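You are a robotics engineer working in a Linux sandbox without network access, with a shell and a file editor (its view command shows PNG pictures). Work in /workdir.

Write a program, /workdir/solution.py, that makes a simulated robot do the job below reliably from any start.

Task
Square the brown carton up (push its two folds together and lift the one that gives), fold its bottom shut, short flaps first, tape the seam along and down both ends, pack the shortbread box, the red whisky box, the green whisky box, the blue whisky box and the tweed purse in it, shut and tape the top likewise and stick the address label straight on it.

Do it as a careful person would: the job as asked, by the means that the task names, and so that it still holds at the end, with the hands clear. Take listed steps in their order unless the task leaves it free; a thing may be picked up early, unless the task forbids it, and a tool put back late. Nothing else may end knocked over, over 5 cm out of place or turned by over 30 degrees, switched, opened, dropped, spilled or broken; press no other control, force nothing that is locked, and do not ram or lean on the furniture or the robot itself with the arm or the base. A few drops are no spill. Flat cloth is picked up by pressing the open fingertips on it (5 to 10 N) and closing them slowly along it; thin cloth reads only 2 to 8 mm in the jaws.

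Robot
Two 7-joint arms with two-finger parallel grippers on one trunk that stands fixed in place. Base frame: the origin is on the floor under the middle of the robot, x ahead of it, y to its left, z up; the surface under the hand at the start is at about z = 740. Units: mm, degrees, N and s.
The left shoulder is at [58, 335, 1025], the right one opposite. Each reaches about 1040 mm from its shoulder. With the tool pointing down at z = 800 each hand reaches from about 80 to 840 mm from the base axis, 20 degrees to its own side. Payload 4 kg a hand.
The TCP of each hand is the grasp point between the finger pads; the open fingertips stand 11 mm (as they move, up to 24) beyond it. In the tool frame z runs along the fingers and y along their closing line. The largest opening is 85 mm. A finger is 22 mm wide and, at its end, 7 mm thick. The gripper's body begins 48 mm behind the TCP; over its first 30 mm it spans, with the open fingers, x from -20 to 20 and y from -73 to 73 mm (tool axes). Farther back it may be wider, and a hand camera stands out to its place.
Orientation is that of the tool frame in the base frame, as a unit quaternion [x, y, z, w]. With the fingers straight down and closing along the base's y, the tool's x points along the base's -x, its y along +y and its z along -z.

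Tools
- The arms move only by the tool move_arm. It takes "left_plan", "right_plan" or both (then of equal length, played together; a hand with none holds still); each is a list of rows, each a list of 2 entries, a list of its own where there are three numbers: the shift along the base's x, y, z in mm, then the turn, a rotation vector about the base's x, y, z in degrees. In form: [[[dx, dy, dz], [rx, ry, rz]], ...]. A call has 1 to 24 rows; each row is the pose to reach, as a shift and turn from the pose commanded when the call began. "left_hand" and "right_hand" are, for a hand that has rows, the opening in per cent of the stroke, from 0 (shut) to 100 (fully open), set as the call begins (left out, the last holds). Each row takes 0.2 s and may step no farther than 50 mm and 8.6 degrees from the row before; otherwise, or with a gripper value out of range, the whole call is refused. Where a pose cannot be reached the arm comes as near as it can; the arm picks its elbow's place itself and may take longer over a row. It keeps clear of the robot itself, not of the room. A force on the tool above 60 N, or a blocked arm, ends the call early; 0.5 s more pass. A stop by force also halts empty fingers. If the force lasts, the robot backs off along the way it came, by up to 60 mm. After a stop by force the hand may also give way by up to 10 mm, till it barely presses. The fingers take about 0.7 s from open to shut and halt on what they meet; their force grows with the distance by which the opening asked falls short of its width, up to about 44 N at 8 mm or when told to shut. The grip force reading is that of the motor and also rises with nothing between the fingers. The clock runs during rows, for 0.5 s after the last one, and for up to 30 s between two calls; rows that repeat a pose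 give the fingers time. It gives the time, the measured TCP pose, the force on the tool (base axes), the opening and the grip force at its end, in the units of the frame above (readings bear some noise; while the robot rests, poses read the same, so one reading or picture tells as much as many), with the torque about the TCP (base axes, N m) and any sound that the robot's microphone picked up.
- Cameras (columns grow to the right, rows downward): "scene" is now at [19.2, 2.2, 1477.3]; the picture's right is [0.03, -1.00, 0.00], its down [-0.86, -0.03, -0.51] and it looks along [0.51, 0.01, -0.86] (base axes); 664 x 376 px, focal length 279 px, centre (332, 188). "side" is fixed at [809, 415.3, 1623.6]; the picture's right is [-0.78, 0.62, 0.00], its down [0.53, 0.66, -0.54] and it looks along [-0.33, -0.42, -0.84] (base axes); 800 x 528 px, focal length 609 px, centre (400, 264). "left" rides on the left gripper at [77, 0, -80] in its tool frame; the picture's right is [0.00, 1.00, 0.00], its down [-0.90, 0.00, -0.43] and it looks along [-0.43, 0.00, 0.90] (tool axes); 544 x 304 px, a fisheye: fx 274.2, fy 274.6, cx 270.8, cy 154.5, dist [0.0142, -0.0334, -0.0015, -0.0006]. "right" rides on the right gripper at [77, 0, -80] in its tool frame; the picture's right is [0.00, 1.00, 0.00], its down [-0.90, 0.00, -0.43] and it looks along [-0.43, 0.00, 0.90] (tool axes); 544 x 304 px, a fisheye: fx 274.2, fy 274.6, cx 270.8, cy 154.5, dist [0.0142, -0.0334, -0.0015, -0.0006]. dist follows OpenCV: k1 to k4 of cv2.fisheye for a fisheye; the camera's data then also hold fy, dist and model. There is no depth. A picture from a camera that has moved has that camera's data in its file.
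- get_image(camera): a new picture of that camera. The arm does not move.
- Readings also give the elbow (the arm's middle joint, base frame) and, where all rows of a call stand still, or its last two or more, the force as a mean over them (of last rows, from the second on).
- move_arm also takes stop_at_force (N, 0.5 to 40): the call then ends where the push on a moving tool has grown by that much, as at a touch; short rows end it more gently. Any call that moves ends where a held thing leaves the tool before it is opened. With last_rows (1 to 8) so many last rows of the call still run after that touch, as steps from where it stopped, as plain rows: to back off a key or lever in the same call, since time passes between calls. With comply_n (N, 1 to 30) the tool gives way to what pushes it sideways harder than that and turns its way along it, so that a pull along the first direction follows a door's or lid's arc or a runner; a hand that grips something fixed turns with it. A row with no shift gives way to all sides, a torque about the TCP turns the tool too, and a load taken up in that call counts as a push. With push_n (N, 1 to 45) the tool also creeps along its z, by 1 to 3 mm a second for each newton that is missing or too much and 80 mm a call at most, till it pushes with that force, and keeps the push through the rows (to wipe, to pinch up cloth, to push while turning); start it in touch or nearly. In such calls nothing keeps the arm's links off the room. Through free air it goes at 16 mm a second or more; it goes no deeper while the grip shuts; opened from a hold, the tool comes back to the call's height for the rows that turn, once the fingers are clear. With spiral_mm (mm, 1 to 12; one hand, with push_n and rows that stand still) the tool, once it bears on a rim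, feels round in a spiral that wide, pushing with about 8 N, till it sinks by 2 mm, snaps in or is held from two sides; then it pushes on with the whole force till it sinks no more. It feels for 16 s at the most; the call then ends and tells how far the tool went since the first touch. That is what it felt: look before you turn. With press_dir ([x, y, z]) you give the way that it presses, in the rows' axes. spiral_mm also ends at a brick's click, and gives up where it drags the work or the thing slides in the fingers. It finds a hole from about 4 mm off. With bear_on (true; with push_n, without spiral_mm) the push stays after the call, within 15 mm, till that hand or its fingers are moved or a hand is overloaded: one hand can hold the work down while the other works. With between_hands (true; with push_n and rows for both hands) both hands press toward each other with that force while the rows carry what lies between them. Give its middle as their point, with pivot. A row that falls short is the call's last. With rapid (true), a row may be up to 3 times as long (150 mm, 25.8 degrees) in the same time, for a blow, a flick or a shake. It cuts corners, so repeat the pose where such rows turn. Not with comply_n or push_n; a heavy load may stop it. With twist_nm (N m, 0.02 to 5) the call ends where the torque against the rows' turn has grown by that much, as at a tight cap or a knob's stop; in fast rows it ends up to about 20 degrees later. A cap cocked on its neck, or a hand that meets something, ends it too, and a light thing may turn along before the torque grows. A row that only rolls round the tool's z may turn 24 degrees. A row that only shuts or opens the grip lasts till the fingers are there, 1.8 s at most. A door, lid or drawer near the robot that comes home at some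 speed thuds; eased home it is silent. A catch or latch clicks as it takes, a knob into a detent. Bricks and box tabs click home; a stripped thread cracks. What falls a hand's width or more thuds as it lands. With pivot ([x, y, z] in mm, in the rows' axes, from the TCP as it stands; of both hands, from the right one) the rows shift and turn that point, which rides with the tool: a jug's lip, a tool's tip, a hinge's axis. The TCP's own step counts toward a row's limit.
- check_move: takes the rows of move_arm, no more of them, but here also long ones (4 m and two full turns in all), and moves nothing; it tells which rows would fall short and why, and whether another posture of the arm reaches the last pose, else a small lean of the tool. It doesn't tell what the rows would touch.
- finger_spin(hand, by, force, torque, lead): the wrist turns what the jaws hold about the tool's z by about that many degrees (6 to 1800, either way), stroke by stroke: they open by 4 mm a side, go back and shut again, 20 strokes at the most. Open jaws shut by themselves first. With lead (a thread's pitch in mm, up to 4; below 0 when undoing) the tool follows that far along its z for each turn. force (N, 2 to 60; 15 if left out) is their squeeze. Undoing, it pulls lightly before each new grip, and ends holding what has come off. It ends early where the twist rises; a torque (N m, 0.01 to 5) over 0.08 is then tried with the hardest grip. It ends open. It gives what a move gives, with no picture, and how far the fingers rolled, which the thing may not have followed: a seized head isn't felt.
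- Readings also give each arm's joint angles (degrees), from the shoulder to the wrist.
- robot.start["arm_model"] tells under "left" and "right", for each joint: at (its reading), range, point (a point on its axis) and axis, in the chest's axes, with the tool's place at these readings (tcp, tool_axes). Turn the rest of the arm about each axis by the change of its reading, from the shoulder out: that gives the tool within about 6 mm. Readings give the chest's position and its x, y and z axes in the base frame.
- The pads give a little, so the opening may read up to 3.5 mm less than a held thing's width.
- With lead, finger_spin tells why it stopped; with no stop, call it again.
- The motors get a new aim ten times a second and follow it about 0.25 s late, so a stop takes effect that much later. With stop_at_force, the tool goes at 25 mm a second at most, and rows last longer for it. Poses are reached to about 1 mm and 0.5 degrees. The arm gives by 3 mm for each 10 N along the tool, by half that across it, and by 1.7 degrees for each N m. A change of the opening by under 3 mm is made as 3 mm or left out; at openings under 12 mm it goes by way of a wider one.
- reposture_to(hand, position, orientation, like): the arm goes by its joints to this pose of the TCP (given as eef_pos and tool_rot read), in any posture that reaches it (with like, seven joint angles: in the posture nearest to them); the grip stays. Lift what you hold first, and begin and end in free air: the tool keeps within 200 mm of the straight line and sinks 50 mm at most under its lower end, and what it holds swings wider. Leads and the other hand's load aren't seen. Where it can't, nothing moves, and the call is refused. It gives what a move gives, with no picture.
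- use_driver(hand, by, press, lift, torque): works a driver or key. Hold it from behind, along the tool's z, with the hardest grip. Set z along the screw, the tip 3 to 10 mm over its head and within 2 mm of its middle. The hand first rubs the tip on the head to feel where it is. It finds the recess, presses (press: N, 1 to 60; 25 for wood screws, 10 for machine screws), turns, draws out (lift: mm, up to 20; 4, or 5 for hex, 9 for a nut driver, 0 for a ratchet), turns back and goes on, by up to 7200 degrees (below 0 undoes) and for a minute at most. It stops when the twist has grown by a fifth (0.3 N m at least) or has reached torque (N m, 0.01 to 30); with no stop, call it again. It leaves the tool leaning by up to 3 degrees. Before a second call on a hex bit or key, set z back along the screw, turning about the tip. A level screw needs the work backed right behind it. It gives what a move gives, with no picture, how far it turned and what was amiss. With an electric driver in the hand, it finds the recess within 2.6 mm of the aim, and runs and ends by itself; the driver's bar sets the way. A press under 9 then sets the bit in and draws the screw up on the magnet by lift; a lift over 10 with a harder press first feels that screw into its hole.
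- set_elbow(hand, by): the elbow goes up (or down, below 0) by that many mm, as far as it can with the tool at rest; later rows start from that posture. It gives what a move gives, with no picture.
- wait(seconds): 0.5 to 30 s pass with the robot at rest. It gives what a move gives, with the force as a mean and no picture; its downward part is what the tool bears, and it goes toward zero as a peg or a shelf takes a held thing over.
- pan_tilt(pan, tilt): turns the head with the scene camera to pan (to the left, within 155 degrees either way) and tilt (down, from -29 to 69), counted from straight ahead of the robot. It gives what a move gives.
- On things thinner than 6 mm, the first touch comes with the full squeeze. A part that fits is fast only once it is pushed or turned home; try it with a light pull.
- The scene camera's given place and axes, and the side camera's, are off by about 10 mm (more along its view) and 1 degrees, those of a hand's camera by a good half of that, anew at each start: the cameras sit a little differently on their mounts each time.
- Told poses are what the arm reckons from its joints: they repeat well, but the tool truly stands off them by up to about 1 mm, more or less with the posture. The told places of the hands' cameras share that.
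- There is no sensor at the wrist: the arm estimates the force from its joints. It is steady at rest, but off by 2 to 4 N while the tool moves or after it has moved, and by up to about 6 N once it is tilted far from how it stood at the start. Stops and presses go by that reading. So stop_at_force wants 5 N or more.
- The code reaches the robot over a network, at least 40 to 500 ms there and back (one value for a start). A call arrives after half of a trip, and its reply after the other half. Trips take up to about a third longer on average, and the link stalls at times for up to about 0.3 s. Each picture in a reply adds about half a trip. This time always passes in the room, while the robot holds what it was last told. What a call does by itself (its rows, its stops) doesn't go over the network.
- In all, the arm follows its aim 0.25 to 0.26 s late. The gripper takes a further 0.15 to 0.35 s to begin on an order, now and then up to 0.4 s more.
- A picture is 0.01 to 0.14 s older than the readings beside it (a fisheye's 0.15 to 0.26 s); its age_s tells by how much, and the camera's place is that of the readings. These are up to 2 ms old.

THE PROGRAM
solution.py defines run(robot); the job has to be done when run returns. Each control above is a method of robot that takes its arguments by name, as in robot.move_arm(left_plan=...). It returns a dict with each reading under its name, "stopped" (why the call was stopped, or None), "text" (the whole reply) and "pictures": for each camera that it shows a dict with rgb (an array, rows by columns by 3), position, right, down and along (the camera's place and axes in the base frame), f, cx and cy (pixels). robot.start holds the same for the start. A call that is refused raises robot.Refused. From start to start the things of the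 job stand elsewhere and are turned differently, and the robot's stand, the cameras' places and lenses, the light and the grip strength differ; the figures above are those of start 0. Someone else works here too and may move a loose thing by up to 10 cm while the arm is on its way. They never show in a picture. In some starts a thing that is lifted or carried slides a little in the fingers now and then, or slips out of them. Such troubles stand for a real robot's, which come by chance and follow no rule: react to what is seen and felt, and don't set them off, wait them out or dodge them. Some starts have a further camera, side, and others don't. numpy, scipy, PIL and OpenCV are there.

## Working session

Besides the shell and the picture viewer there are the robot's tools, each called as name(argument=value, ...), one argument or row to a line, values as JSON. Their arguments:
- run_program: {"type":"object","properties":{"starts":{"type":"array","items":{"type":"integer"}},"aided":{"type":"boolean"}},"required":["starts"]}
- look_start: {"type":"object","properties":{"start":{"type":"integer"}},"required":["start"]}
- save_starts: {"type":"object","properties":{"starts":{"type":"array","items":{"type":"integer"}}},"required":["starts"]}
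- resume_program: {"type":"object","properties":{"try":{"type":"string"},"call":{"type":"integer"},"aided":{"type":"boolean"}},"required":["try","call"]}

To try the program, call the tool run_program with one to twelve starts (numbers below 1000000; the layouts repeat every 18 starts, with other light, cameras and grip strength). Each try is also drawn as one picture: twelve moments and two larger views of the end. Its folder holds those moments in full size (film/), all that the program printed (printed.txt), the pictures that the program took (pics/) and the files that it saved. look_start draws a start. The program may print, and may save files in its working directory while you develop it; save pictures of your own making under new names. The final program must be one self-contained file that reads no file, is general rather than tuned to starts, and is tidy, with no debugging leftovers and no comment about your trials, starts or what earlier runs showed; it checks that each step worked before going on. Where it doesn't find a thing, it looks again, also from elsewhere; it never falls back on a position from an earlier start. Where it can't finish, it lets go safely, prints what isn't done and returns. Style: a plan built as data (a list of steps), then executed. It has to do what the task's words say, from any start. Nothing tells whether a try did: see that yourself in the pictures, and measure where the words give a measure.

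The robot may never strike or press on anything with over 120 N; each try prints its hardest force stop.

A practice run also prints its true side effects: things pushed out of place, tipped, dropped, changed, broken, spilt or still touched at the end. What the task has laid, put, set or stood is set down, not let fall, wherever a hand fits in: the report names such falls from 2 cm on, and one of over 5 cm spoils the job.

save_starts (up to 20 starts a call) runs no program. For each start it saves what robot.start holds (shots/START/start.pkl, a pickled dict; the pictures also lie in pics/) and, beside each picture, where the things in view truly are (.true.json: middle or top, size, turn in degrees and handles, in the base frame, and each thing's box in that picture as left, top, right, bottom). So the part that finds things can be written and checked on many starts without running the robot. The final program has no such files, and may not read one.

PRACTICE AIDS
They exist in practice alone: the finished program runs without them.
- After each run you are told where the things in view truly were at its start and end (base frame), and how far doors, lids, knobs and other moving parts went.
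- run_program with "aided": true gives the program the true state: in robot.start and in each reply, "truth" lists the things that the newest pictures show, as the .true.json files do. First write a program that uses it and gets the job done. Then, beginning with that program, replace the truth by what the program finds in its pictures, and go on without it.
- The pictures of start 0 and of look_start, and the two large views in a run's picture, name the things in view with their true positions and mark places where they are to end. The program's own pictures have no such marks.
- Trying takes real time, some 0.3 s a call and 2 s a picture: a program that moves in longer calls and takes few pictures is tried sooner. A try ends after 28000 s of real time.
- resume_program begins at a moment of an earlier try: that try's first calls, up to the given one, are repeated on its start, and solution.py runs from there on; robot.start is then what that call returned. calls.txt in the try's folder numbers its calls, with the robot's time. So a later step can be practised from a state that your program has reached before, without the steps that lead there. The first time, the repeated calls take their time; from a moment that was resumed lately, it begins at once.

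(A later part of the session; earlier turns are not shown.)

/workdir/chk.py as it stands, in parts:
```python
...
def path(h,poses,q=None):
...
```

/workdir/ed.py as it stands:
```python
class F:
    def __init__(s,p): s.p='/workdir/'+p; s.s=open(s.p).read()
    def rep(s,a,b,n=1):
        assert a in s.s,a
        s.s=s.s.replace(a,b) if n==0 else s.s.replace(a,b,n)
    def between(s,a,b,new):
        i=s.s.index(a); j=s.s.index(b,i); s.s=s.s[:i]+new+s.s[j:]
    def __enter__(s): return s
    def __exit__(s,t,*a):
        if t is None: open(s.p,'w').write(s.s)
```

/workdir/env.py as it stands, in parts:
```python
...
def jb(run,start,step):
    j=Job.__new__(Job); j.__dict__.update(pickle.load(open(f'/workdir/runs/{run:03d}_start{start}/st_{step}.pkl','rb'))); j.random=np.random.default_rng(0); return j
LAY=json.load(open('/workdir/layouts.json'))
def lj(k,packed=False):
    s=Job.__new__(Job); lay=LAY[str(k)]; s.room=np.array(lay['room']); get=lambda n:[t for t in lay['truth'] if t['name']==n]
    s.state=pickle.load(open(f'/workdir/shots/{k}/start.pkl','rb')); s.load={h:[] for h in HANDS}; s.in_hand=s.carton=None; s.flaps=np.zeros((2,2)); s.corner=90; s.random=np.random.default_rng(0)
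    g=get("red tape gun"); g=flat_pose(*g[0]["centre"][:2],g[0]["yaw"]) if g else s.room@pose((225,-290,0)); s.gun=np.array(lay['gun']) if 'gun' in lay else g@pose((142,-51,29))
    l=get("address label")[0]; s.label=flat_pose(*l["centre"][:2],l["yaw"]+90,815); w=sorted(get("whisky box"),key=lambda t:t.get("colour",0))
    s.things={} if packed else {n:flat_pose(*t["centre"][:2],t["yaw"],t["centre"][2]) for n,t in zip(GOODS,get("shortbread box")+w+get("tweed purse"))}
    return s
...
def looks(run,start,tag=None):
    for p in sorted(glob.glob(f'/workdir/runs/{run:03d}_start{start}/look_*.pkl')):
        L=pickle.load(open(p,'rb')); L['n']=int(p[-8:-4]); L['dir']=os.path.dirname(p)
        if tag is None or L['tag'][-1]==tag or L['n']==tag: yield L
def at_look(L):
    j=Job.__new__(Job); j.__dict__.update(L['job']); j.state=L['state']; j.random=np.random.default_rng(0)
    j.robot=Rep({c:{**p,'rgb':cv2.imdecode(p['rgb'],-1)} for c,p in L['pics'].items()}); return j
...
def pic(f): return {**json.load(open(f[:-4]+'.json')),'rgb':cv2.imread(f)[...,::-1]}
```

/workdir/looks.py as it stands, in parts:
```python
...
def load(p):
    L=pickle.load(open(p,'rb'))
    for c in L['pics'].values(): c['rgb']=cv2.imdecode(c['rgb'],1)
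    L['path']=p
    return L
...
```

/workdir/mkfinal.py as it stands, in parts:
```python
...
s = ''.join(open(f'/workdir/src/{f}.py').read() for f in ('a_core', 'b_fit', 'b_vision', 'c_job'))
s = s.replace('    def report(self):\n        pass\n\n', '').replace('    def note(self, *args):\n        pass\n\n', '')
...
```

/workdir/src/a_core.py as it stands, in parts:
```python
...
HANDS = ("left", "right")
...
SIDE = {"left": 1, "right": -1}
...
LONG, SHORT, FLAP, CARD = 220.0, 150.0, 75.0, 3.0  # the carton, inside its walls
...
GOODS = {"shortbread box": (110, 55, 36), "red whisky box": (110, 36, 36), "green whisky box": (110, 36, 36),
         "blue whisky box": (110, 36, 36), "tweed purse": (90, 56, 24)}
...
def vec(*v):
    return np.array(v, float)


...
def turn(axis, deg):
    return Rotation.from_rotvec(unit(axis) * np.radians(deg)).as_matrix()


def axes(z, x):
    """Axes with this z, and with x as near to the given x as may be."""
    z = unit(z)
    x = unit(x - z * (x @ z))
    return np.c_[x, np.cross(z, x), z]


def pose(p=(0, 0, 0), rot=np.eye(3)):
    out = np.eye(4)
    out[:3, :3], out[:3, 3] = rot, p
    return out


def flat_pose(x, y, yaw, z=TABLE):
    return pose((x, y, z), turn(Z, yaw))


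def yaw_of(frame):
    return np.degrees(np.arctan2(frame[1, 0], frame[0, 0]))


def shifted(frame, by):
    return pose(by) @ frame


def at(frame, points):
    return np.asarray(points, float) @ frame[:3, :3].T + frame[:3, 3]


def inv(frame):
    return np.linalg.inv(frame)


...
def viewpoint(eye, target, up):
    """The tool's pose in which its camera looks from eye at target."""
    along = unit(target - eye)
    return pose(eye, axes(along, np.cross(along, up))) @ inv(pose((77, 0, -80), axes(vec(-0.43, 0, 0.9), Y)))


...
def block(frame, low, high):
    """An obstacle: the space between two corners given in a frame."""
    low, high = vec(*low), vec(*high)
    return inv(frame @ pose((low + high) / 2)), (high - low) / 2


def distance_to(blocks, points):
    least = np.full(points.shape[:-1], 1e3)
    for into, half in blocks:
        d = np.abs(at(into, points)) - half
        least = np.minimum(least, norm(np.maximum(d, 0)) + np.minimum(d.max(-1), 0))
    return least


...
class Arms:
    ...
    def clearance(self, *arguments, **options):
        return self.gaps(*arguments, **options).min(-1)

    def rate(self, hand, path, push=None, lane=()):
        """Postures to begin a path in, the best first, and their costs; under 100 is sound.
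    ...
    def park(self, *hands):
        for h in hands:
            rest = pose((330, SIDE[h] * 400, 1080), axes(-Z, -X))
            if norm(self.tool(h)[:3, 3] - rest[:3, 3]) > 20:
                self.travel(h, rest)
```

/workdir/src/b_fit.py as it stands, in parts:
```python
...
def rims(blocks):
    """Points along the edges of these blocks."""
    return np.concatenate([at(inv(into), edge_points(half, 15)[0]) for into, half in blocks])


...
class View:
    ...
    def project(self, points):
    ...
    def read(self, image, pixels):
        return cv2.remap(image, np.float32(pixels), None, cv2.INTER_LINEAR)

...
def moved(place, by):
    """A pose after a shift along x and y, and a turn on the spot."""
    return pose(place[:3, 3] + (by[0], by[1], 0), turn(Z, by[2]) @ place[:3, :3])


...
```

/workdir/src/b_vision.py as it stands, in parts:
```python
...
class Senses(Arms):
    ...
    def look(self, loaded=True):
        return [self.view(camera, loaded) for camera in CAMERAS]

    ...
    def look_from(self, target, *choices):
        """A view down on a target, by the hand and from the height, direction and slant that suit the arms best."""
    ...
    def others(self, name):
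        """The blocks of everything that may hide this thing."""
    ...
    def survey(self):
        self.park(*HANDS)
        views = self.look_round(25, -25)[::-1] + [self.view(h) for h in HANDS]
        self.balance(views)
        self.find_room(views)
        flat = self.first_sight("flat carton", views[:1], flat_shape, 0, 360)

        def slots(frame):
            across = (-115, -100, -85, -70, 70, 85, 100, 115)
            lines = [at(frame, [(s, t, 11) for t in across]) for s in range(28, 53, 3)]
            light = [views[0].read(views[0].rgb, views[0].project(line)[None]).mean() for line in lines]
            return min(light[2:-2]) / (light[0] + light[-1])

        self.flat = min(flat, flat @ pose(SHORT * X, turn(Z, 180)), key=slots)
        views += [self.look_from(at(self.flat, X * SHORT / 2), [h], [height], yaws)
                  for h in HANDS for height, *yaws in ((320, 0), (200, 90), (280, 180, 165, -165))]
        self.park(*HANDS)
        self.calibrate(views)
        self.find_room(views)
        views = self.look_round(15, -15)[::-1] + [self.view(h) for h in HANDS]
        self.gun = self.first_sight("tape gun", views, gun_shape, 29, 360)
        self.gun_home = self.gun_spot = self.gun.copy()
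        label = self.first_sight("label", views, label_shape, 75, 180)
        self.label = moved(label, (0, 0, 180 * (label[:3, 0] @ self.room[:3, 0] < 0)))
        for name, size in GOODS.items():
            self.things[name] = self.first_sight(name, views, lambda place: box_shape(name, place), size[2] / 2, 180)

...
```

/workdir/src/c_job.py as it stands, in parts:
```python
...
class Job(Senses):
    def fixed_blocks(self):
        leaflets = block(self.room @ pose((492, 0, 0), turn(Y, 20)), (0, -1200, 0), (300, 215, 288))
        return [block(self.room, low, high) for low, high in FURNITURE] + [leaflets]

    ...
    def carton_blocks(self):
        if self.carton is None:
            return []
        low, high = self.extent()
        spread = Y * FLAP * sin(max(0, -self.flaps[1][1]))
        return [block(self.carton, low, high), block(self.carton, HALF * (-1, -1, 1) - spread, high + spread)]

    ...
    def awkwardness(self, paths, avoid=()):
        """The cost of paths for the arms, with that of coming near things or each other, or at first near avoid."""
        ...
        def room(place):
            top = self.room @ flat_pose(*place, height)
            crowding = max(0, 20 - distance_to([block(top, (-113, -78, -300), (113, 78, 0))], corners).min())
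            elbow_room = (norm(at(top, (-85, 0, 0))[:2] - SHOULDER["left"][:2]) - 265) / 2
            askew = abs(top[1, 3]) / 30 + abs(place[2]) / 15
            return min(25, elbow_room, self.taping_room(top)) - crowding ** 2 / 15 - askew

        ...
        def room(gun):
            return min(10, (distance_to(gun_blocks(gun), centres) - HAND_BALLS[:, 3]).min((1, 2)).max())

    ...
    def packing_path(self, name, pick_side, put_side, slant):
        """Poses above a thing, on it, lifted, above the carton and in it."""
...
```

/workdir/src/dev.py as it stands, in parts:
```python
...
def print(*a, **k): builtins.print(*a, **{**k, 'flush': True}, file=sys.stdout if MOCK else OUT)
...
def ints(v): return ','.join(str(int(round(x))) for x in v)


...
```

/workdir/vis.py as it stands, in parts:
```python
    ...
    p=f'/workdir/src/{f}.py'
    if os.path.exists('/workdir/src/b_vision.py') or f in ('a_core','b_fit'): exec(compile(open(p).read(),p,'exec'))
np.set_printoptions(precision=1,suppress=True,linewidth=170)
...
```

View /workdir/v/a.png

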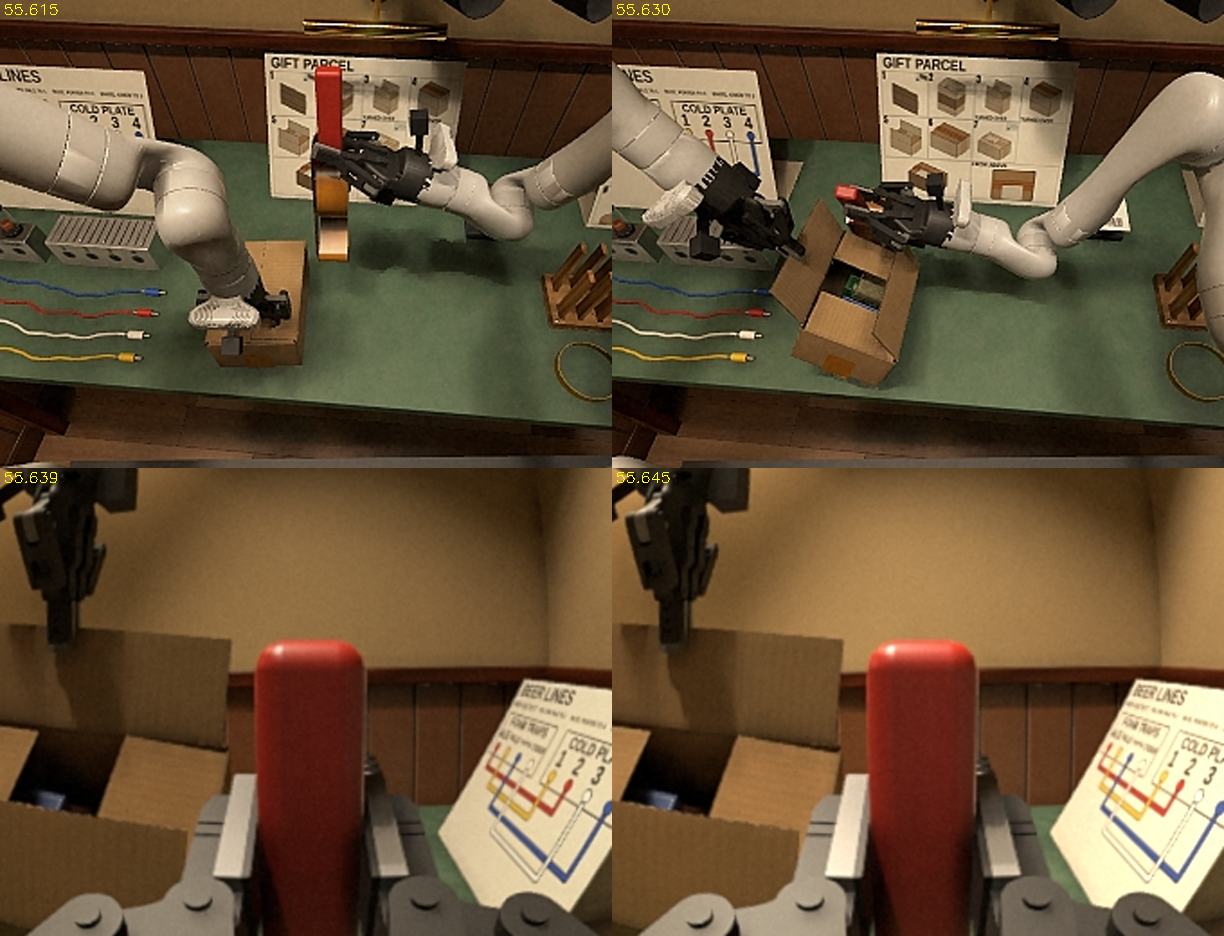

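```bash
cd /workdir && sed -n 30,200p mock.py | cut -c1-260; cat mock2.sh; cat env.py | cut -c1-220
```

```text
        tr={}; miss=0
        for h in HANDS:
            if kw.get(h+'_hand') is not None: s.w[h]=max(kw[h+'_hand']*0.85,22*any(x.name=='take_gun' for x in traceback.extract_stack()))
            if h+'_plan' not in kw: continue
            rows=[pose(s.cmd[h][:3,3]+d,Rotation.from_rotvec(np.radians(r)).as_matrix()@s.cmd[h][:3,:3]) for d,r in kw[h+'_plan']]
            tr[h],m=follow(h,s.q[h],rows); s.q[h]=tr[h][-1]; s.cmd[h]=rows[-1]; miss=max(miss,m)
        s.t+=0.5+0.2*len(rows); s.note(tr); return s.reply('short' if miss>10 else None)
    def reposture_to(s,hand,position,orientation,like):
        q=vec(*like); s.note({hand:np.linspace(s.q[hand],q,20)}); s.t+=np.abs(q-s.q[hand]).max()/12; s.q[hand]=q; s.cmd[hand]=tool_at(hand,q); return s.reply()
    def wait(s,seconds): s.t+=seconds; return s.reply()
    def get_image(s,camera): return {'pictures':{camera:{'rgb':np.zeros((4,4,3),np.uint8)}}}
    def pan_tilt(s,**k): return s.reply()
MOCKW={}; WH={}; OFF=open('/workdir/solution.py').read().split('# ---------------------------------------------------------------- the job')[0].count('\n')-2
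def press_wall(s,along,height,pitch):
    s.roll((along+13*np.sign(along),height,pitch)); s.roll((along,height,pitch)); return along
Job.press_wall=press_wall
def survey(self):
    lay=LAY[str(K)]; self.room=np.array(lay['room']); get=lambda n:[t for t in lay['truth'] if t['name']==n]
    c=(get("brown carton")+[dict(centre=[506,77],yaw=-111)])[0]; self.flat=flat_pose(*c["centre"][:2],c["yaw"])
    g=get("red tape gun"); g=flat_pose(*g[0]["centre"][:2],g[0]["yaw"]) if g else self.room@pose((225,-290,0)); self.gun=np.array(lay['gun']) if 'gun' in lay else g@pose((142,-51,29))
    l=get("address label")[0]; self.label=flat_pose(*l["centre"][:2],l["yaw"]+90,815); w=sorted(get("whisky box"),key=lambda t:t.get("colour",0))
    self.things={n:flat_pose(*t["centre"][:2],t["yaw"],t["centre"][2]) for n,t in zip(GOODS,get("shortbread box")+w+get("tweed purse"))}
    self.gun_home=self.gun_spot=self.gun.copy(); self.park(*HANDS)
    for h in HANDS:
        for way in ((320,0),(200,90),(280,180,165,-165)): self.look_from(at(self.flat,(75,0,0)),[h],way[:1],way[1:])
        self.park(h)
Senses.survey=survey; PLAN[0]=('',(survey,)); Senses.find=lambda s,n,sh,old,w,spread=(),rests=():(old,np.zeros(len(spread))); Senses.view=Senses.look=lambda *a,**k:[]
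Senses.find_held_gun=Senses.find_held_label=lambda s:None; Senses.shows_colour=lambda *a:1
def check_tape(s): s.look_from(at(s.top(),(135,0,-20)),HANDS,[165],(180,150,-150),(.45,.3))
Senses.locate=lambda s,n,*a,**k:n=='carton'
SUB={Job.check_flaps:lambda *a:None,Job.check_tape:check_tape}
G['LOG']=open('log.txt','w'); G['MOCK']=True
VERB='-v' in sys.argv; only=[a[1:] for a in sys.argv if a[0]=='+']
for k in [int(a) for a in sys.argv[1:] if a.isdigit()] or range(18):
    m=Mock(k); job=Job(Counting(m,0)); m.job=job; out=''; t0=time.process_time()
    K=k
    for name,(_,*acts) in zip(NAMES,PLAN):
        m.step=name; G['LOG'].write(f'== {name}\n')
        try:
            with contextlib.redirect_stdout(G['LOG']): [SUB.get(f,f)(job,*args) for f,*args in acts]
        except Exception as e: out+=f' {name}: TROUBLE {e!r} {[f.lineno for f in traceback.extract_tb(e.__traceback__)][1:]}'; break
    for name,w in m.worst.items():
        bad={a:f'{round(v)}@{WH[name,a]}' for a,v in w.items() if VERB and (not only or name in only) or v<{'h':-15,'J':5,'r':12,'a':5,'t':5}[a[0]]}
        if bad: out+=f' {name}{bad}'.replace("'",'').replace(': ','=').replace(',','')
    print(k,f't={m.t:.0f} gun',*m.gl.values(),out,flush=True)
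#!/bin/bash
export OMP_NUM_THREADS=1 OPENBLAS_NUM_THREADS=1
(D=/tmp/mockA python mock.py 0 1 2 3 4 5 6 7 8 > /tmp/mA.txt 2>&1 &  D=/tmp/mockB python mock.py 9 10 11 12 13 14 15 16 17 > /tmp/mB.txt 2>&1; wait)
cat /tmp/mA.txt /tmp/mB.txt | cut -c1-${1:-420}; cat /tmp/mockA/log.txt /tmp/mockB/log.txt > /tmp/mlog.txt
# exec this: the dev build's names, and jb(run,start,step) = a Job from a saved state
import os,pickle,glob,json
_d=os.getcwd(); os.chdir('/tmp'); exec(open('/workdir/solution.py').read()); os.chdir(_d); print=say; LOG=open('/dev/null','w')
def jb(run,start,step):
    j=Job.__new__(Job); j.__dict__.update(pickle.load(open(f'/workdir/runs/{run:03d}_start{start}/st_{step}.pkl','rb'))); j.random=np.random.default_rng(0); return j
LAY=json.load(open('/workdir/layouts.json'))
def lj(k,packed=False):
    s=Job.__new__(Job); lay=LAY[str(k)]; s.room=np.array(lay['room']); get=lambda n:[t for t in lay['truth'] if t['name']==n]
    s.state=pickle.load(open(f'/workdir/shots/{k}/start.pkl','rb')); s.load={h:[] for h in HANDS}; s.in_hand=s.carton=None; s.flaps=np.zeros((2,2)); s.corner=90; s.random=np.random.default_rng(0)
    g=get("red tape gun"); g=flat_pose(*g[0]["centre"][:2],g[0]["yaw"]) if g else s.room@pose((225,-290,0)); s.gun=np.array(lay['gun']) if 'gun' in lay else g@pose((142,-51,29))
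    l=get("address label")[0]; s.label=flat_pose(*l["centre"][:2],l["yaw"]+90,815); w=sorted(get("whisky box"),key=lambda t:t.get("colour",0))
    s.things={} if packed else {n:flat_pose(*t["centre"][:2],t["yaw"],t["centre"][2]) for n,t in zip(GOODS,get("shortbread box")+w+get("tweed purse"))}
    return s
MOCK=True
class Rep:
    def __init__(s,pics): s.pics=pics; s.n=0
    def get_image(s,camera): return {'pictures':s.pics}
def looks(run,start,tag=None):
    for p in sorted(glob.glob(f'/workdir/runs/{run:03d}_start{start}/look_*.pkl')):
        L=pickle.load(open(p,'rb')); L['n']=int(p[-8:-4]); L['dir']=os.path.dirname(p)
        if tag is None or L['tag'][-1]==tag or L['n']==tag: yield L
def at_look(L):
    j=Job.__new__(Job); j.__dict__.update(L['job']); j.state=L['state']; j.random=np.random.default_rng(0)
    j.robot=Rep({c:{**p,'rgb':cv2.imdecode(p['rgb'],-1)} for c,p in L['pics'].items()}); return j
Senses.look=_look
def pic(f): return {**json.load(open(f[:-4]+'.json')),'rgb':cv2.imread(f)[...,::-1]}
```

```bash
cd /workdir && python mk.py && cat > t.py <<'EOF'
exec(open('/workdir/env.py').read())
for k in range(18):
    j=lj(k); get=lambda n:[t for t in LAY[str(k)]['truth'] if t['name']==n]
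    c=(get("brown carton")+[dict(centre=[506,77],yaw=-111)])[0]; flat=flat_pose(*c["centre"][:2],c["yaw"]); target=at(flat,X*75); j.things={}; j.gun=j.label=None
    out=[]
    for hand in HANDS:
        for height,*yaws in ((320,0),(200,90),(280,180,165,-165)):
            r=[]
            for yaw in yaws:
                ahead=turn(Z,yaw*SIDE[hand])@X; p=viewpoint(target+(Z-.4*ahead)*height,target,-ahead); q,cc=j.rate(hand,[p])
                r.append((round(j.awkwardness({hand:[p]})),round(j.clearance(hand,q[0],other_arm=False)) if len(q) else None))
            out.append(min(r,key=lambda r:r[0]))
    print(k,c['centre'][:2],ints(j.room[:2,3]),out)
EOF
python t.py
```

```text
0 [483.0, -17.0] 258,-50 [(12, 128), (10, 53), (12, 82), (0, 128), (0, 53), (0, 79)]
1 [442.0, 50.0] 252,9 [(5, 173), (3, 53), (4, 127), (1, 173), (0, 53), (0, 124)]
2 [503.0, 200.0] 319,133 [(0, 173), (0, 53), (0, 122), (19, 173), (14, 53), (17, 122)]
3 [564.0, -60.0] 369,-93 [(23, 171), (17, 53), (80, 125), (0, 171), (0, 53), (0, 121)]
4 [480.0, 131.0] 274,127 [(0, 94), (0, 53), (0, 49), (23, 94), (17, 53), (88, 46)]
5 [451.0, 76.0] 260,32 [(2, 173), (0, 53), (4, 122), (3, 173), (1, 53), (2, 120)]
6 [448.0, 8.0] 310,-45 [(8, 173), (7, 53), (9, 133), (0, 173), (0, 53), (0, 133)]
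7 [506.0, -77.0] 310,-83 [(17, 173), (15, 53), (17, 133), (0, 173), (0, 53), (0, 133)]
8 [506, 77] 327,70 [(4, 173), (2, 53), (2, 133), (6, 173), (1, 53), (3, 133)]
9 [559.0, 115.0] 366,72 [(0, 171), (0, 53), (1, 120), (12, 171), (6, 53), (9, 118)]
10 [389.0, 147.0] 201,93 [(0, 173), (0, 53), (0, 122), (14, 111), (9, 53), (9, 120)]
11 [479.0, 141.0] 292,62 [(0, 173), (0, 53), (0, 127), (14, 170), (7, 53), (9, 126)]
12 [452.0, -11.0] 248,-79 [(11, 150), (9, 53), (12, 96), (0, 150), (0, 53), (0, 96)]
13 [441.0, 85.0] 259,18 [(1, 173), (0, 53), (3, 126), (4, 173), (2, 53), (3, 122)]
14 [482.0, 162.0] 323,100 [(0, 159), (0, 53), (0, 105), (17, 159), (12, 53), (15, 104)]
15 [419.0, 43.0] 299,-13 [(5, 173), (4, 53), (7, 133), (1, 173), (0, 53), (0, 133)]
16 [469.0, 168.0] 284,98 [(0, 172), (0, 53), (0, 119), (16, 166), (10, 53), (12, 118)]
17 [436.0, 135.0] 251,65 [(0, 172), (0, 53), (0, 119), (12, 156), (7, 53), (8, 118)]
```

```bash
cd /workdir && cat > t.py <<'EOF'
exec(open('/workdir/env.py').read())
j=lj(8); j.things={n:p for n,p in j.things.items() if 'purse' in n}; name='tweed purse'
j.carton=flat_pose(453,0,0,740+53.5); j.flaps[0]=90; j.flaps[1]=0,-33
j.state['left_joint angles']=j.rate('left',[pose((420,0,1000),axes(-Z,Y))])[0][0]; j.state['right_joint angles']=j.rate('right',[pose((330,-400,1080),axes(-Z,-X))])[0][0]
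print((inv(j.room)@j.things[name])[:3,3], yaw_of(inv(j.room)@j.things[name]))
room=j.room.copy()
for d in ((0,0),(-6,0),(0,-8),(-6,-8),(0,8),(0,-16)):
  j.room=shifted(room,(*d,0)); print(d)
  for slants in ([(0, 0)], [(12, 0), (0, 9), (0, -9)], [(20, 0), (14, 12), (14, -12), (0, 17), (0, -17)]):
    r=sorted((round(j.awkwardness({'left':j.packing_path(name,*w)},j.carton_blocks())),w) for w in product((1,-1),(1,-1),slants))
    q,c=j.rate('left',j.packing_path(name,*r[0][1])); print('  ',r[:3],round(c[0]),j.clearance('left',q[:1]))
EOF
python t.py; tail -32 runs/071_start62/calls.txt | awk '{printf "%s %s %s | ", $1,$2,substr($0,index($0,$4))}'; echo; tail -62 runs/071_start63/calls.txt | awk '{printf "%s %s %s | ", $1,$2,substr($0,index($0,$4))}'
```

```text
[411.  345.5  12. ] 29.000000000000004
(0, 0)
   [(299, (-1, 1, (0, 0))), (300, (1, -1, (0, 0))), (303, (1, 1, (0, 0)))] 24 [16.9]
   [(128, (1, -1, (12, 0))), (142, (1, 1, (12, 0))), (267, (-1, 1, (0, 9)))] 0 [18.2]
   [(0, (1, -1, (14, 12))), (16, (1, 1, (14, 12))), (62, (1, -1, (20, 0)))] 0 [28.2]
(-6, 0)
   [(314, (-1, 1, (0, 0))), (315, (1, -1, (0, 0))), (318, (1, 1, (0, 0)))] 24 [16.4]
   [(138, (1, -1, (12, 0))), (152, (1, 1, (12, 0))), (274, (-1, -1, (0, 9)))] 0 [17.7]
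   [(0, (1, -1, (14, 12))), (16, (1, 1, (14, 12))), (69, (1, -1, (20, 0)))] 0 [27.8]
(0, -8)
   [(517, (-1, 1, (0, 0))), (518, (1, -1, (0, 0))), (522, (1, 1, (0, 0)))] 24 [11.1]
   [(286, (1, -1, (12, 0))), (300, (1, 1, (12, 0))), (373, (-1, -1, (0, 9)))] 0 [12.1]
   [(23, (1, -1, (14, 12))), (39, (1, 1, (14, 12))), (182, (1, -1, (20, 0)))] 0 [22.8]
(-6, -8)
   [(537, (-1, 1, (0, 0))), (538, (1, -1, (0, 0))), (542, (1, 1, (0, 0)))] 24 [10.6]
   [(302, (1, -1, (12, 0))), (316, (1, 1, (12, 0))), (383, (-1, -1, (0, 9)))] 0 [11.7]
   [(27, (1, -1, (14, 12))), (43, (1, 1, (14, 12))), (195, (1, -1, (20, 0)))] 0 [22.4]
(0, 8)
   [(144, (-1, 1, (0, 0))), (145, (1, -1, (0, 0))), (148, (1, 1, (0, 0)))] 24 [23.4]
   [(32, (1, -1, (12, 0))), (46, (1, 1, (12, 0))), (212, (-1, -1, (0, 9)))] 0 [24.8]
   [(0, (1, -1, (14, 12))), (5, (1, -1, (20, 0))), (16, (1, 1, (14, 12)))] 0 [34.3]
(0, -16)
   [(699, (-1, 1, (0, 0))), (699, (1, -1, (0, 0))), (703, (1, 1, (0, 0)))] 25 [6.3]
   [(503, (-1, -1, (0, 9))), (503, (-1, 1, (0, 9))), (503, (1, 1, (0, 9)))] 206 [14.4]
   [(99, (1, -1, (14, 12))), (114, (1, 1, (14, 12))), (366, (1, -1, (20, 0)))] 0 [18.2]
474 845.0 move_arm | 475 845.8 move_arm | 476 845.9 get_image | 477 846.1 get_image | 478 846.2 get_image | 479 846.6 get_image | 480 846.8 get_image | 481 846.9 get_image | 482 849.0 move_arm | 483 849.8 move_arm | 484 850.6 move_arm | 485 850.7 get_image | 486 850.9 get_image | 487 851.0 get_image | 488 851.4 get_image | 489 851.5 get_image | 490 851.7 get_image | 491 853.8 move_arm | 492 854.6 move_arm | 493 855.4 move_arm | 494 855.5 get_image | 495 855.6 get_image | 496 855.8 get_image | 497 856.2 get_image | 498 856.4 get_image | 499 856.5 get_image | 500 858.6 move_arm | 501 859.4 move_arm | 502 860.2 move_arm | 503 861.0 move_arm | 504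 861.8 move_arm | 505 866.6 reposture_to | 
387 746.8 move_arm | 388 747.0 get_image | 389 747.1 get_image | 390 747.3 get_image | 391 753.7 move_arm | 392 754.7 move_arm | 393 754.8 get_image | 394 755.0 get_image | 395 755.2 get_image | 396 757.5 move_arm | 397 759.7 move_arm | 398 761.3 move_arm | 399 763.1 move_arm | 400 765.3 move_arm | 401 765.4 get_image | 402 765.6 get_image | 403 765.8 get_image | 404 766.0 get_image | 405 766.2 get_image | 406 766.3 get_image | 407 766.8 get_image | 408 767.0 get_image | 409 767.2 get_image | 410 769.6 move_arm | 411 774.8 reposture_to | 412 777.9 reposture_to | 413 778.0 get_image | 414 778.2 get_image | 415 778.4 get_image | 416 780.3 move_arm | 417 782.3 move_arm | 418 784.5 move_arm | 419 784.6 get_image | 420 784.8 get_image | 421 785.0 get_image | 422 790.1 move_arm | 423 791.2 move_arm | 424 792.0 move_arm | 425 792.1 get_image | 426 792.3 get_image | 427 792.5 get_image | 428 793.6 move_arm | 429 794.5 move_arm | 430 795.4 move_arm | 431 795.5 get_image | 432 795.6 get_image | 433 795.8 get_image | 434 797.3 move_arm | 435 798.1 move_arm | 436 798.9 move_arm | 437 799.0 get_image | 438 799.2 get_image | 439 799.4 get_image | 440 800.8 move_arm | 441 801.7 move_arm | 442 802.5 move_arm | 443 805.6 move_arm | 444 807.4 move_arm | 445 808.8 move_arm | 446 809.6 move_arm | 447 813.5 reposture_to | 448 815.2 reposture_to | 
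```

```bash
cd /workdir && ls runs/071_start62/pics | grep png | tail -26 | tr '\n' ' '; echo; ls runs/071_start63/pics | grep png | tail -26 | tr '\n' ' '; python pc.py v/a.png 2 1 71.62.479,480 71.63.414,419,425,426
```

```text
498_left.png 499_right.png 500_scene.png 501_left.png 502_right.png 503_scene.png 504_left.png 505_right.png 509_scene.png 510_left.png 511_right.png 512_scene.png 513_left.png 514_right.png 518_scene.png 519_left.png 520_right.png 521_scene.png 522_left.png 523_right.png 527_scene.png 528_left.png 529_right.png 530_scene.png 531_left.png 532_right.png 
424_left.png 425_right.png 431_scene.png 432_left.png 433_right.png 434_scene.png 435_left.png 436_right.png 437_scene.png 438_left.png 439_right.png 443_scene.png 444_left.png 445_right.png 449_scene.png 450_left.png 451_right.png 455_scene.png 456_left.png 457_right.png 461_scene.png 462_left.png 463_right.png 467_scene.png 468_left.png 469_right.png 
```

View /workdir/v/a.png

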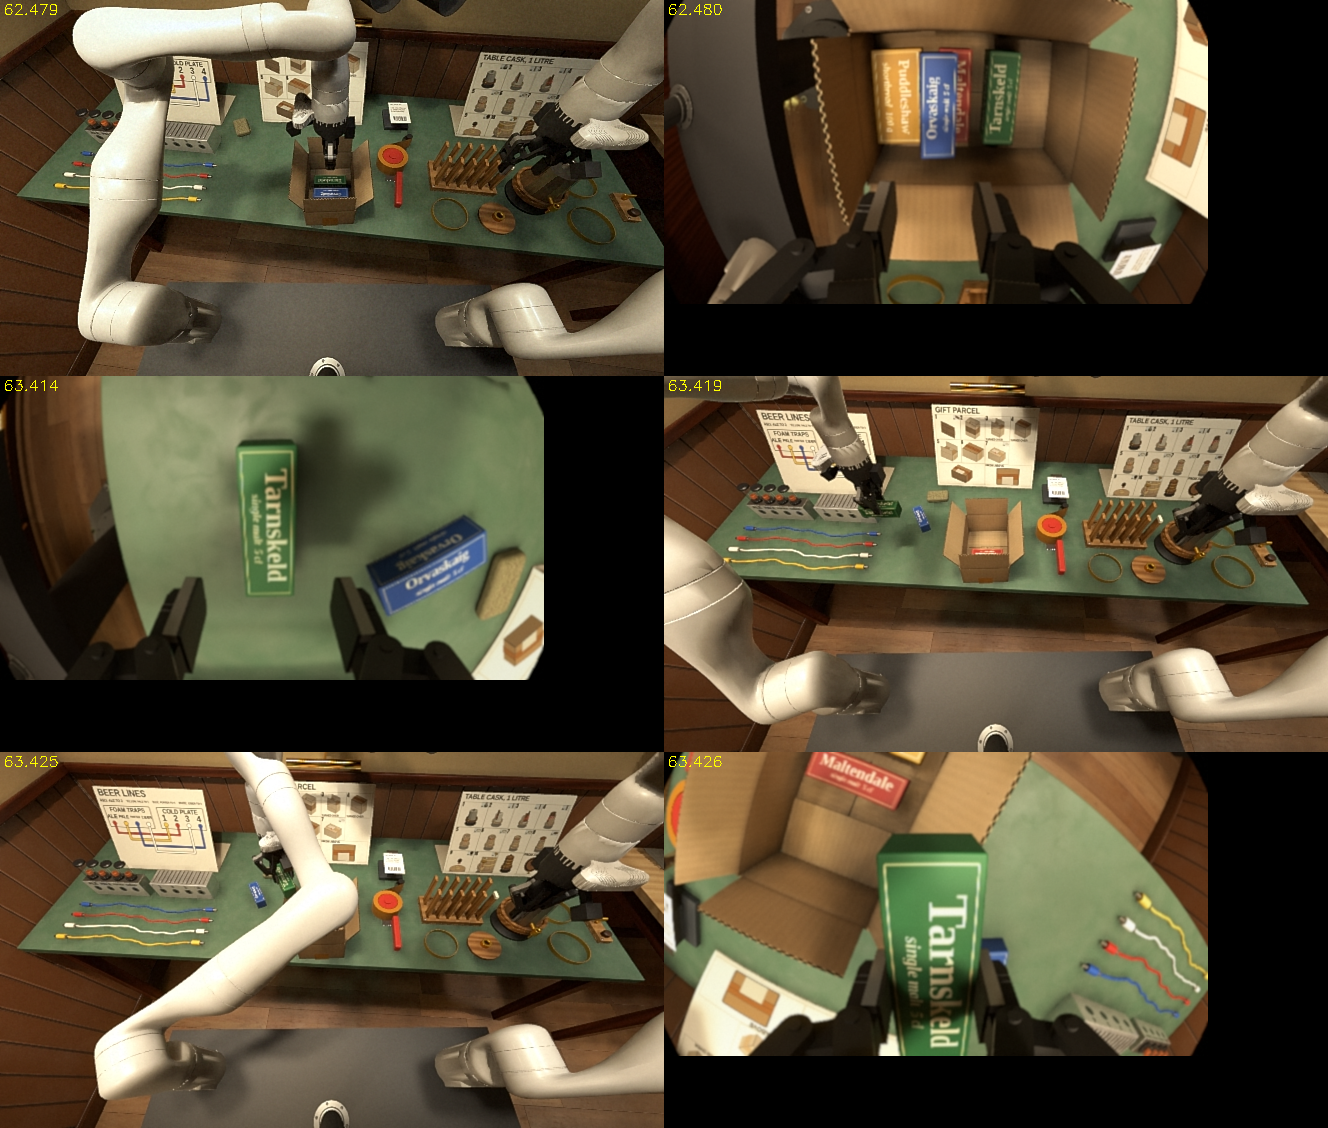

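```bash
cd /workdir && cat > e.py <<'EOF'
from ed import F
with F('mock.py') as f:
    f.rep("    self.gun_home=self.gun_spot=self.gun.copy(); self.park(*HANDS)\n", """    if SEED:
        self.room=jit(self.room,3,9,.5); self.gun=jit(self.gun,2*WILD,2*WILD,.5*WILD); self.label=jit(self.label,2*WILD,2*WILD,WILD); self.flat=jit(self.flat,2,2,.5)
        self.things={n:jit(p,2*WILD,2*WILD,2*WILD**2) for n,p in self.things.items()}
        w=[n for n in GOODS if 'whisky' in n]; self.things.update(zip(w,[self.things[n] for n in RNG.permutation(w)])) if WILD>1 else 0
    self.gun_home=self.gun_spot=self.gun.copy(); self.park(*HANDS); true=self.flat; self.flat=jit(true,10,10,1) if SEED else true
    self.views_of_flat(); self.flat=true; self.park(*HANDS)
""")
    f.between("    for h in HANDS:\n        for way in ((320", "Senses.survey=survey", """SEED=int(os.environ.get('SEED',0)); WILD=float(os.environ.get('WILD',1))
def jit(p,*s): return moved(p,RNG.normal(0,s))
_carry=Job.carry
def carry(s,*a):
    _carry(s,*a)
    if SEED: s.carton=jit(s.carton,4,3,1)
Job.carry=carry
""")
    f.rep("    K=k\n","    K=k; RNG=np.random.default_rng(100*SEED+k)\n")
    f.rep("print(k,f't=","print(f'{k}/{SEED}',f't=")
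with F('src/b_vision.py') as f:
    f.between("        views += [self.look_from(at(self.flat, X * SHORT / 2)", "        self.park(*HANDS)\n        self.calibrate", "        views += self.views_of_flat()\n")
    f.rep("    def survey(self):", '''    def views_of_flat(self):
        ways = ([320], [0]), ([200], [90]), ([280], (180, 165, -165), (0.4, 0.2))
        return [self.look_from(at(self.flat, X * SHORT / 2), [h], *way) for h in HANDS for way in ways]

    def survey(self):''')
EOF
python e.py; python mk.py; export OMP_NUM_THREADS=1 OPENBLAS_NUM_THREADS=1; python - <<'EOF'
import json
L=json.load(open('/workdir/layouts.json'))
print([ (t.get('colour'),t['centre']) for t in L['8']['truth'] if 'whisky' in t['name']])
EOF
(for s in 1 2 3 4; do SEED=$s D=/tmp/mockA python mock.py 8; done > /tmp/a.txt 2>&1 & for s in 5 6 7 8; do SEED=$s D=/tmp/mockB python mock.py 8; done > /tmp/b.txt 2>&1; wait); cat /tmp/a.txt /tmp/b.txt | cut -c1-300
```

```text
[(0, [372.0, 222.0, 758.0]), (1, [474.0, 318.0, 758.0]), (2, [642.0, 304.0, 758.0])]
8/1 t=1257 gun 2469 2492  pack5{rooml=1@632b4/13} label{roomr=-10@687b9/22} check3{roomr=5@-6b8/3}
8/2 t=809 gun 2576  pack5: TROUBLE Trouble('the left arm finds no way') [1636, 1622, 433] tape1{roomr=2@460b1/8}
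8/3 t=1231 gun 2574 2682  tape1{roomr=5@460b1/8} pack5{rooml=-6@632b4/13} tape2{roomr=5@460b1/8} label{roomr=-27@687b9/22} check3{roomr=6@-6b8/3}
8/4 t=824 gun 2984  pack5: TROUBLE Trouble('the left arm finds no way') [1636, 1622, 433] tape1{roomr=2@460b1/8}
8/5 t=1241 gun 2556 2555  tape1{roomr=10@460b1/8} pack5{rooml=1@637b4/22} tape2{roomr=10@460b1/8} label{roomr=-18@687b9/22} check3{roomr=8@-6b8/3}
8/6 t=1224 gun 2615 2692  tape1{roomr=3@460b1/8} upright{roomr=11@231b7/9} pack1{roomr=6@637b1/8} pack5{rooml=-2@632b4/13} tape2{roomr=3@460b1/8} label{roomr=-30@687b9/22}
8/7 t=1225 gun 2636 2634  tape1{roomr=4@460b1/8} pack1{roomr=9@637b1/8} pack5{rooml=-4@632b4/12} tape2{roomr=4@460b1/8} label{roomr=-36@687b9/22} check3{roomr=6@-6b8/3}
8/8 t=1244 gun 2554 2778  tape1{roomr=5@460b1/8} pack1{roomr=8@637b1/8} pack5{rooml=1@632b4/13} tape2{roomr=5@460b1/8} label{roomr=-24@687b9/22}
```

```bash
cd /workdir && tail -12 /tmp/mockA/log.txt | cut -c1-200; cat > t.py <<'EOF'
exec(open('/workdir/env.py').read())
for d in sorted(glob.glob('/workdir/runs/06[89]_start*')):
    r,s=int(d[14:17]),int(d[23:]); j=jb(r,s,'square'); e=inv(np.array(LAY[str(s%18)]['room']))@j.room; print(f'{s}:{ints(e[:2,3])},{yaw_of(e):.1f}',end=' ')
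EOF
python t.py; python pc.py v/a.png 1 4 crop=150,60,330,200 71.62.479
```

```text
241 l641,305,779 F0,0,0 w32 r330,-400,1080 F0,0,0 w63   q -15,57,-36,76,35,58,-85 -89,34,-118,104,29,93,149
grip 20 32.0
242 l641,305,979 F0,0,0 w32 r330,-400,1080 F0,0,0 w63   q -15,45,-41,60,28,84,-78 -89,34,-118,104,29,93,149
243 l418,-8,1024 F0,0,0 w32 r330,-400,1080 F0,0,0 w63   q 6,44,-78,76,43,91,13 -89,34,-118,104,29,93,149
244 l418,-8,891 F0,0,0 w32 r330,-400,1080 F0,0,0 w63   q 6,52,-72,91,51,75,5 -89,34,-118,104,29,93,149
245 l418,-8,860 F0,0,0 w32 r330,-400,1080 F0,0,0 w63   q 7,55,-70,93,54,72,4 -89,34,-118,104,29,93,149
246 l418,-8,860 F0,0,0 w44 r330,-400,1080 F0,0,0 w63   q 7,55,-70,93,54,72,4 -89,34,-118,104,29,93,149
247 l418,-8,1018 F0,0,0 w44 r330,-400,1080 F0,0,0 w63   q 6,44,-77,77,43,90,12 -89,34,-118,104,29,93,149
== pack5
  easiest 10107:['left',-1] 10107:['left',1] 10107:['right',-1] 10107:['right',1]
248 l418,-8,1018 F0,0,0 w36 r330,-400,1080 F0,0,0 w63   q 6,44,-77,77,43,90,12 -89,34,-118,104,29,93,149
  rate left 10000
11:0,4,-0.4 12:-1,-2,-0.4 13:-2,13,-0.3 14:4,-9,0.4 15:-3,3,-0.4 16:4,-8,0.3 17:3,-9,0.2 2:-1,1,-0.0 3:2,7,0.3 4:0,-11,-0.0 9:3,-7,0.3 11:0,12,-0.4 12:-2,5,-0.4 13:-2,-3,-0.3 2:-1,-8,-0.0 36:5,7,0.3 37:-1,10,-0.4 4:0,-10,-0.0 41:2,7,0.0 42:1,-9,-0.1 43:-2,12,-0.2 44:1,-4,-0.0 46:0,-10,-0.2 
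```

```bash
cd /workdir && cat > t.py <<'EOF'
exec(open('/workdir/env.py').read())
for k in range(18):
    j=lj(k); out=[]
    for name in GOODS:
        half=vec(*GOODS[name])/2
        fingers = at(j.things[name], list(product((-11, 0, 11), (half[1] + 20, -half[1] - 20), [0])))
        a,b=distance_to(j.fixed_blocks()[1:], fingers).min(),distance_to(j.others(name), fingers).min()
        if min(a,b)<15: out.append(f"{name[:5]} {a:.0f},{b:.0f} at {ints((inv(j.room)@j.things[name])[:2,3])}")
        del j.things[name]
    print(k,out)
# the chiller's place
j=lj(8); P=pic('/workdir/shots/8/pics/000_side.png') if os.path.exists('/workdir/shots/8/pics/000_side.png') else None
print(P is not None)
EOF
python t.py; ls runs/069_start44/look_*.pkl | wc -l; grep -n "tweed" runs/069_start44/log.txt | head
```

```text
0 ['red w 209,12 at 58,252']
1 ['red w 189,13 at 73,268', 'green 143,14 at 142,267']
2 ['red w 188,13 at 74,267']
3 []
4 []
5 ['red w 188,14 at 73,268']
6 []
7 ['short 134,11 at 299,252']
8 ['tweed 7,523 at 411,345']
9 ['short 3,69 at 447,59', 'red w 188,14 at 75,266']
10 ['short 87,3 at 284,294']
11 ['green 138,10 at 141,272']
12 []
13 ['short -14,45 at 322,366', 'red w 188,14 at 73,269']
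14 []
15 ['short 13,145 at 441,352', 'red w 193,7 at 76,261']
16 ['red w 187,13 at 75,267', 'green 141,14 at 144,267']
17 ['short 104,12 at 293,281']
True
95
67:  fit 41 tweed purse 773,370,752 y23 v-2,-2,5 85% d[1.6 0.8 1.3]
68:  fit 41 tweed purse 775,373,752 y26 v1,0,-28 74% d[1.7 1.1 2. ]
69:  fit 41 tweed purse 768,375,752 y166 v6,2,4 45% d[2.  1.9 3.7]
70:  fit 41 tweed purse 762,369,752 y85 v0,-3,-5 35% d[2.2 1.7 4.2]
515:  fit 474 tweed purse 774,371,752 y24 v1,0,0 79% d[2.6 1.5 2.3]
527:  fit 481 tweed purse 770,369,752 y24 v-4,-2,0 79% d[1.  1.1 2.1]
528:  fit 481 tweed purse 769,370,752 y26 v-4,-1,-10 80% d[1.1 1.  1.9]
529:  fit 481 tweed purse 771,370,752 y18 v-3,-1,19 81% d[1.6 1.1 2.4]
530:  fit 481 tweed purse 767,379,752 y69 v-7,-2,-3 31% d[1.4 1.6 2.6]
531:  fit 481 tweed purse 739,340,752 y60 v-5,-11,0 38% d[3.9 2.1 5.9]
```

```bash
cd /workdir && cat > t.py <<'EOF'
exec(open('/workdir/env.py').read())
ims=[]
for r,s,n,cam in ((69,44,481,1),(69,44,474,0)):
    L=next(looks(r,s,n)); j=at_look(L); v=j.look()[cam]; room=np.array(LAY[str(s%18)]['room']); k=2 if cam else 5
    im=cv2.resize(np.uint8(np.clip(v.rgb[...,::-1]*1.3,0,255)),None,fx=k,fy=k,interpolation=cv2.INTER_CUBIC)
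    for low,high in (((255,400,0),(425,640,80)),((425,440,0),(600,900,275))):
        for p in v.project(rims([block(room,low,high)])): cv2.circle(im,tuple(np.int32((p+.5)*k)),2,(0,0,255),-1)
    ims.append(im if cam else im[300:908,400:1488])
cv2.imwrite('/workdir/v/a.png',np.vstack(ims))
EOF
python t.py
```

```text
(no output)
```

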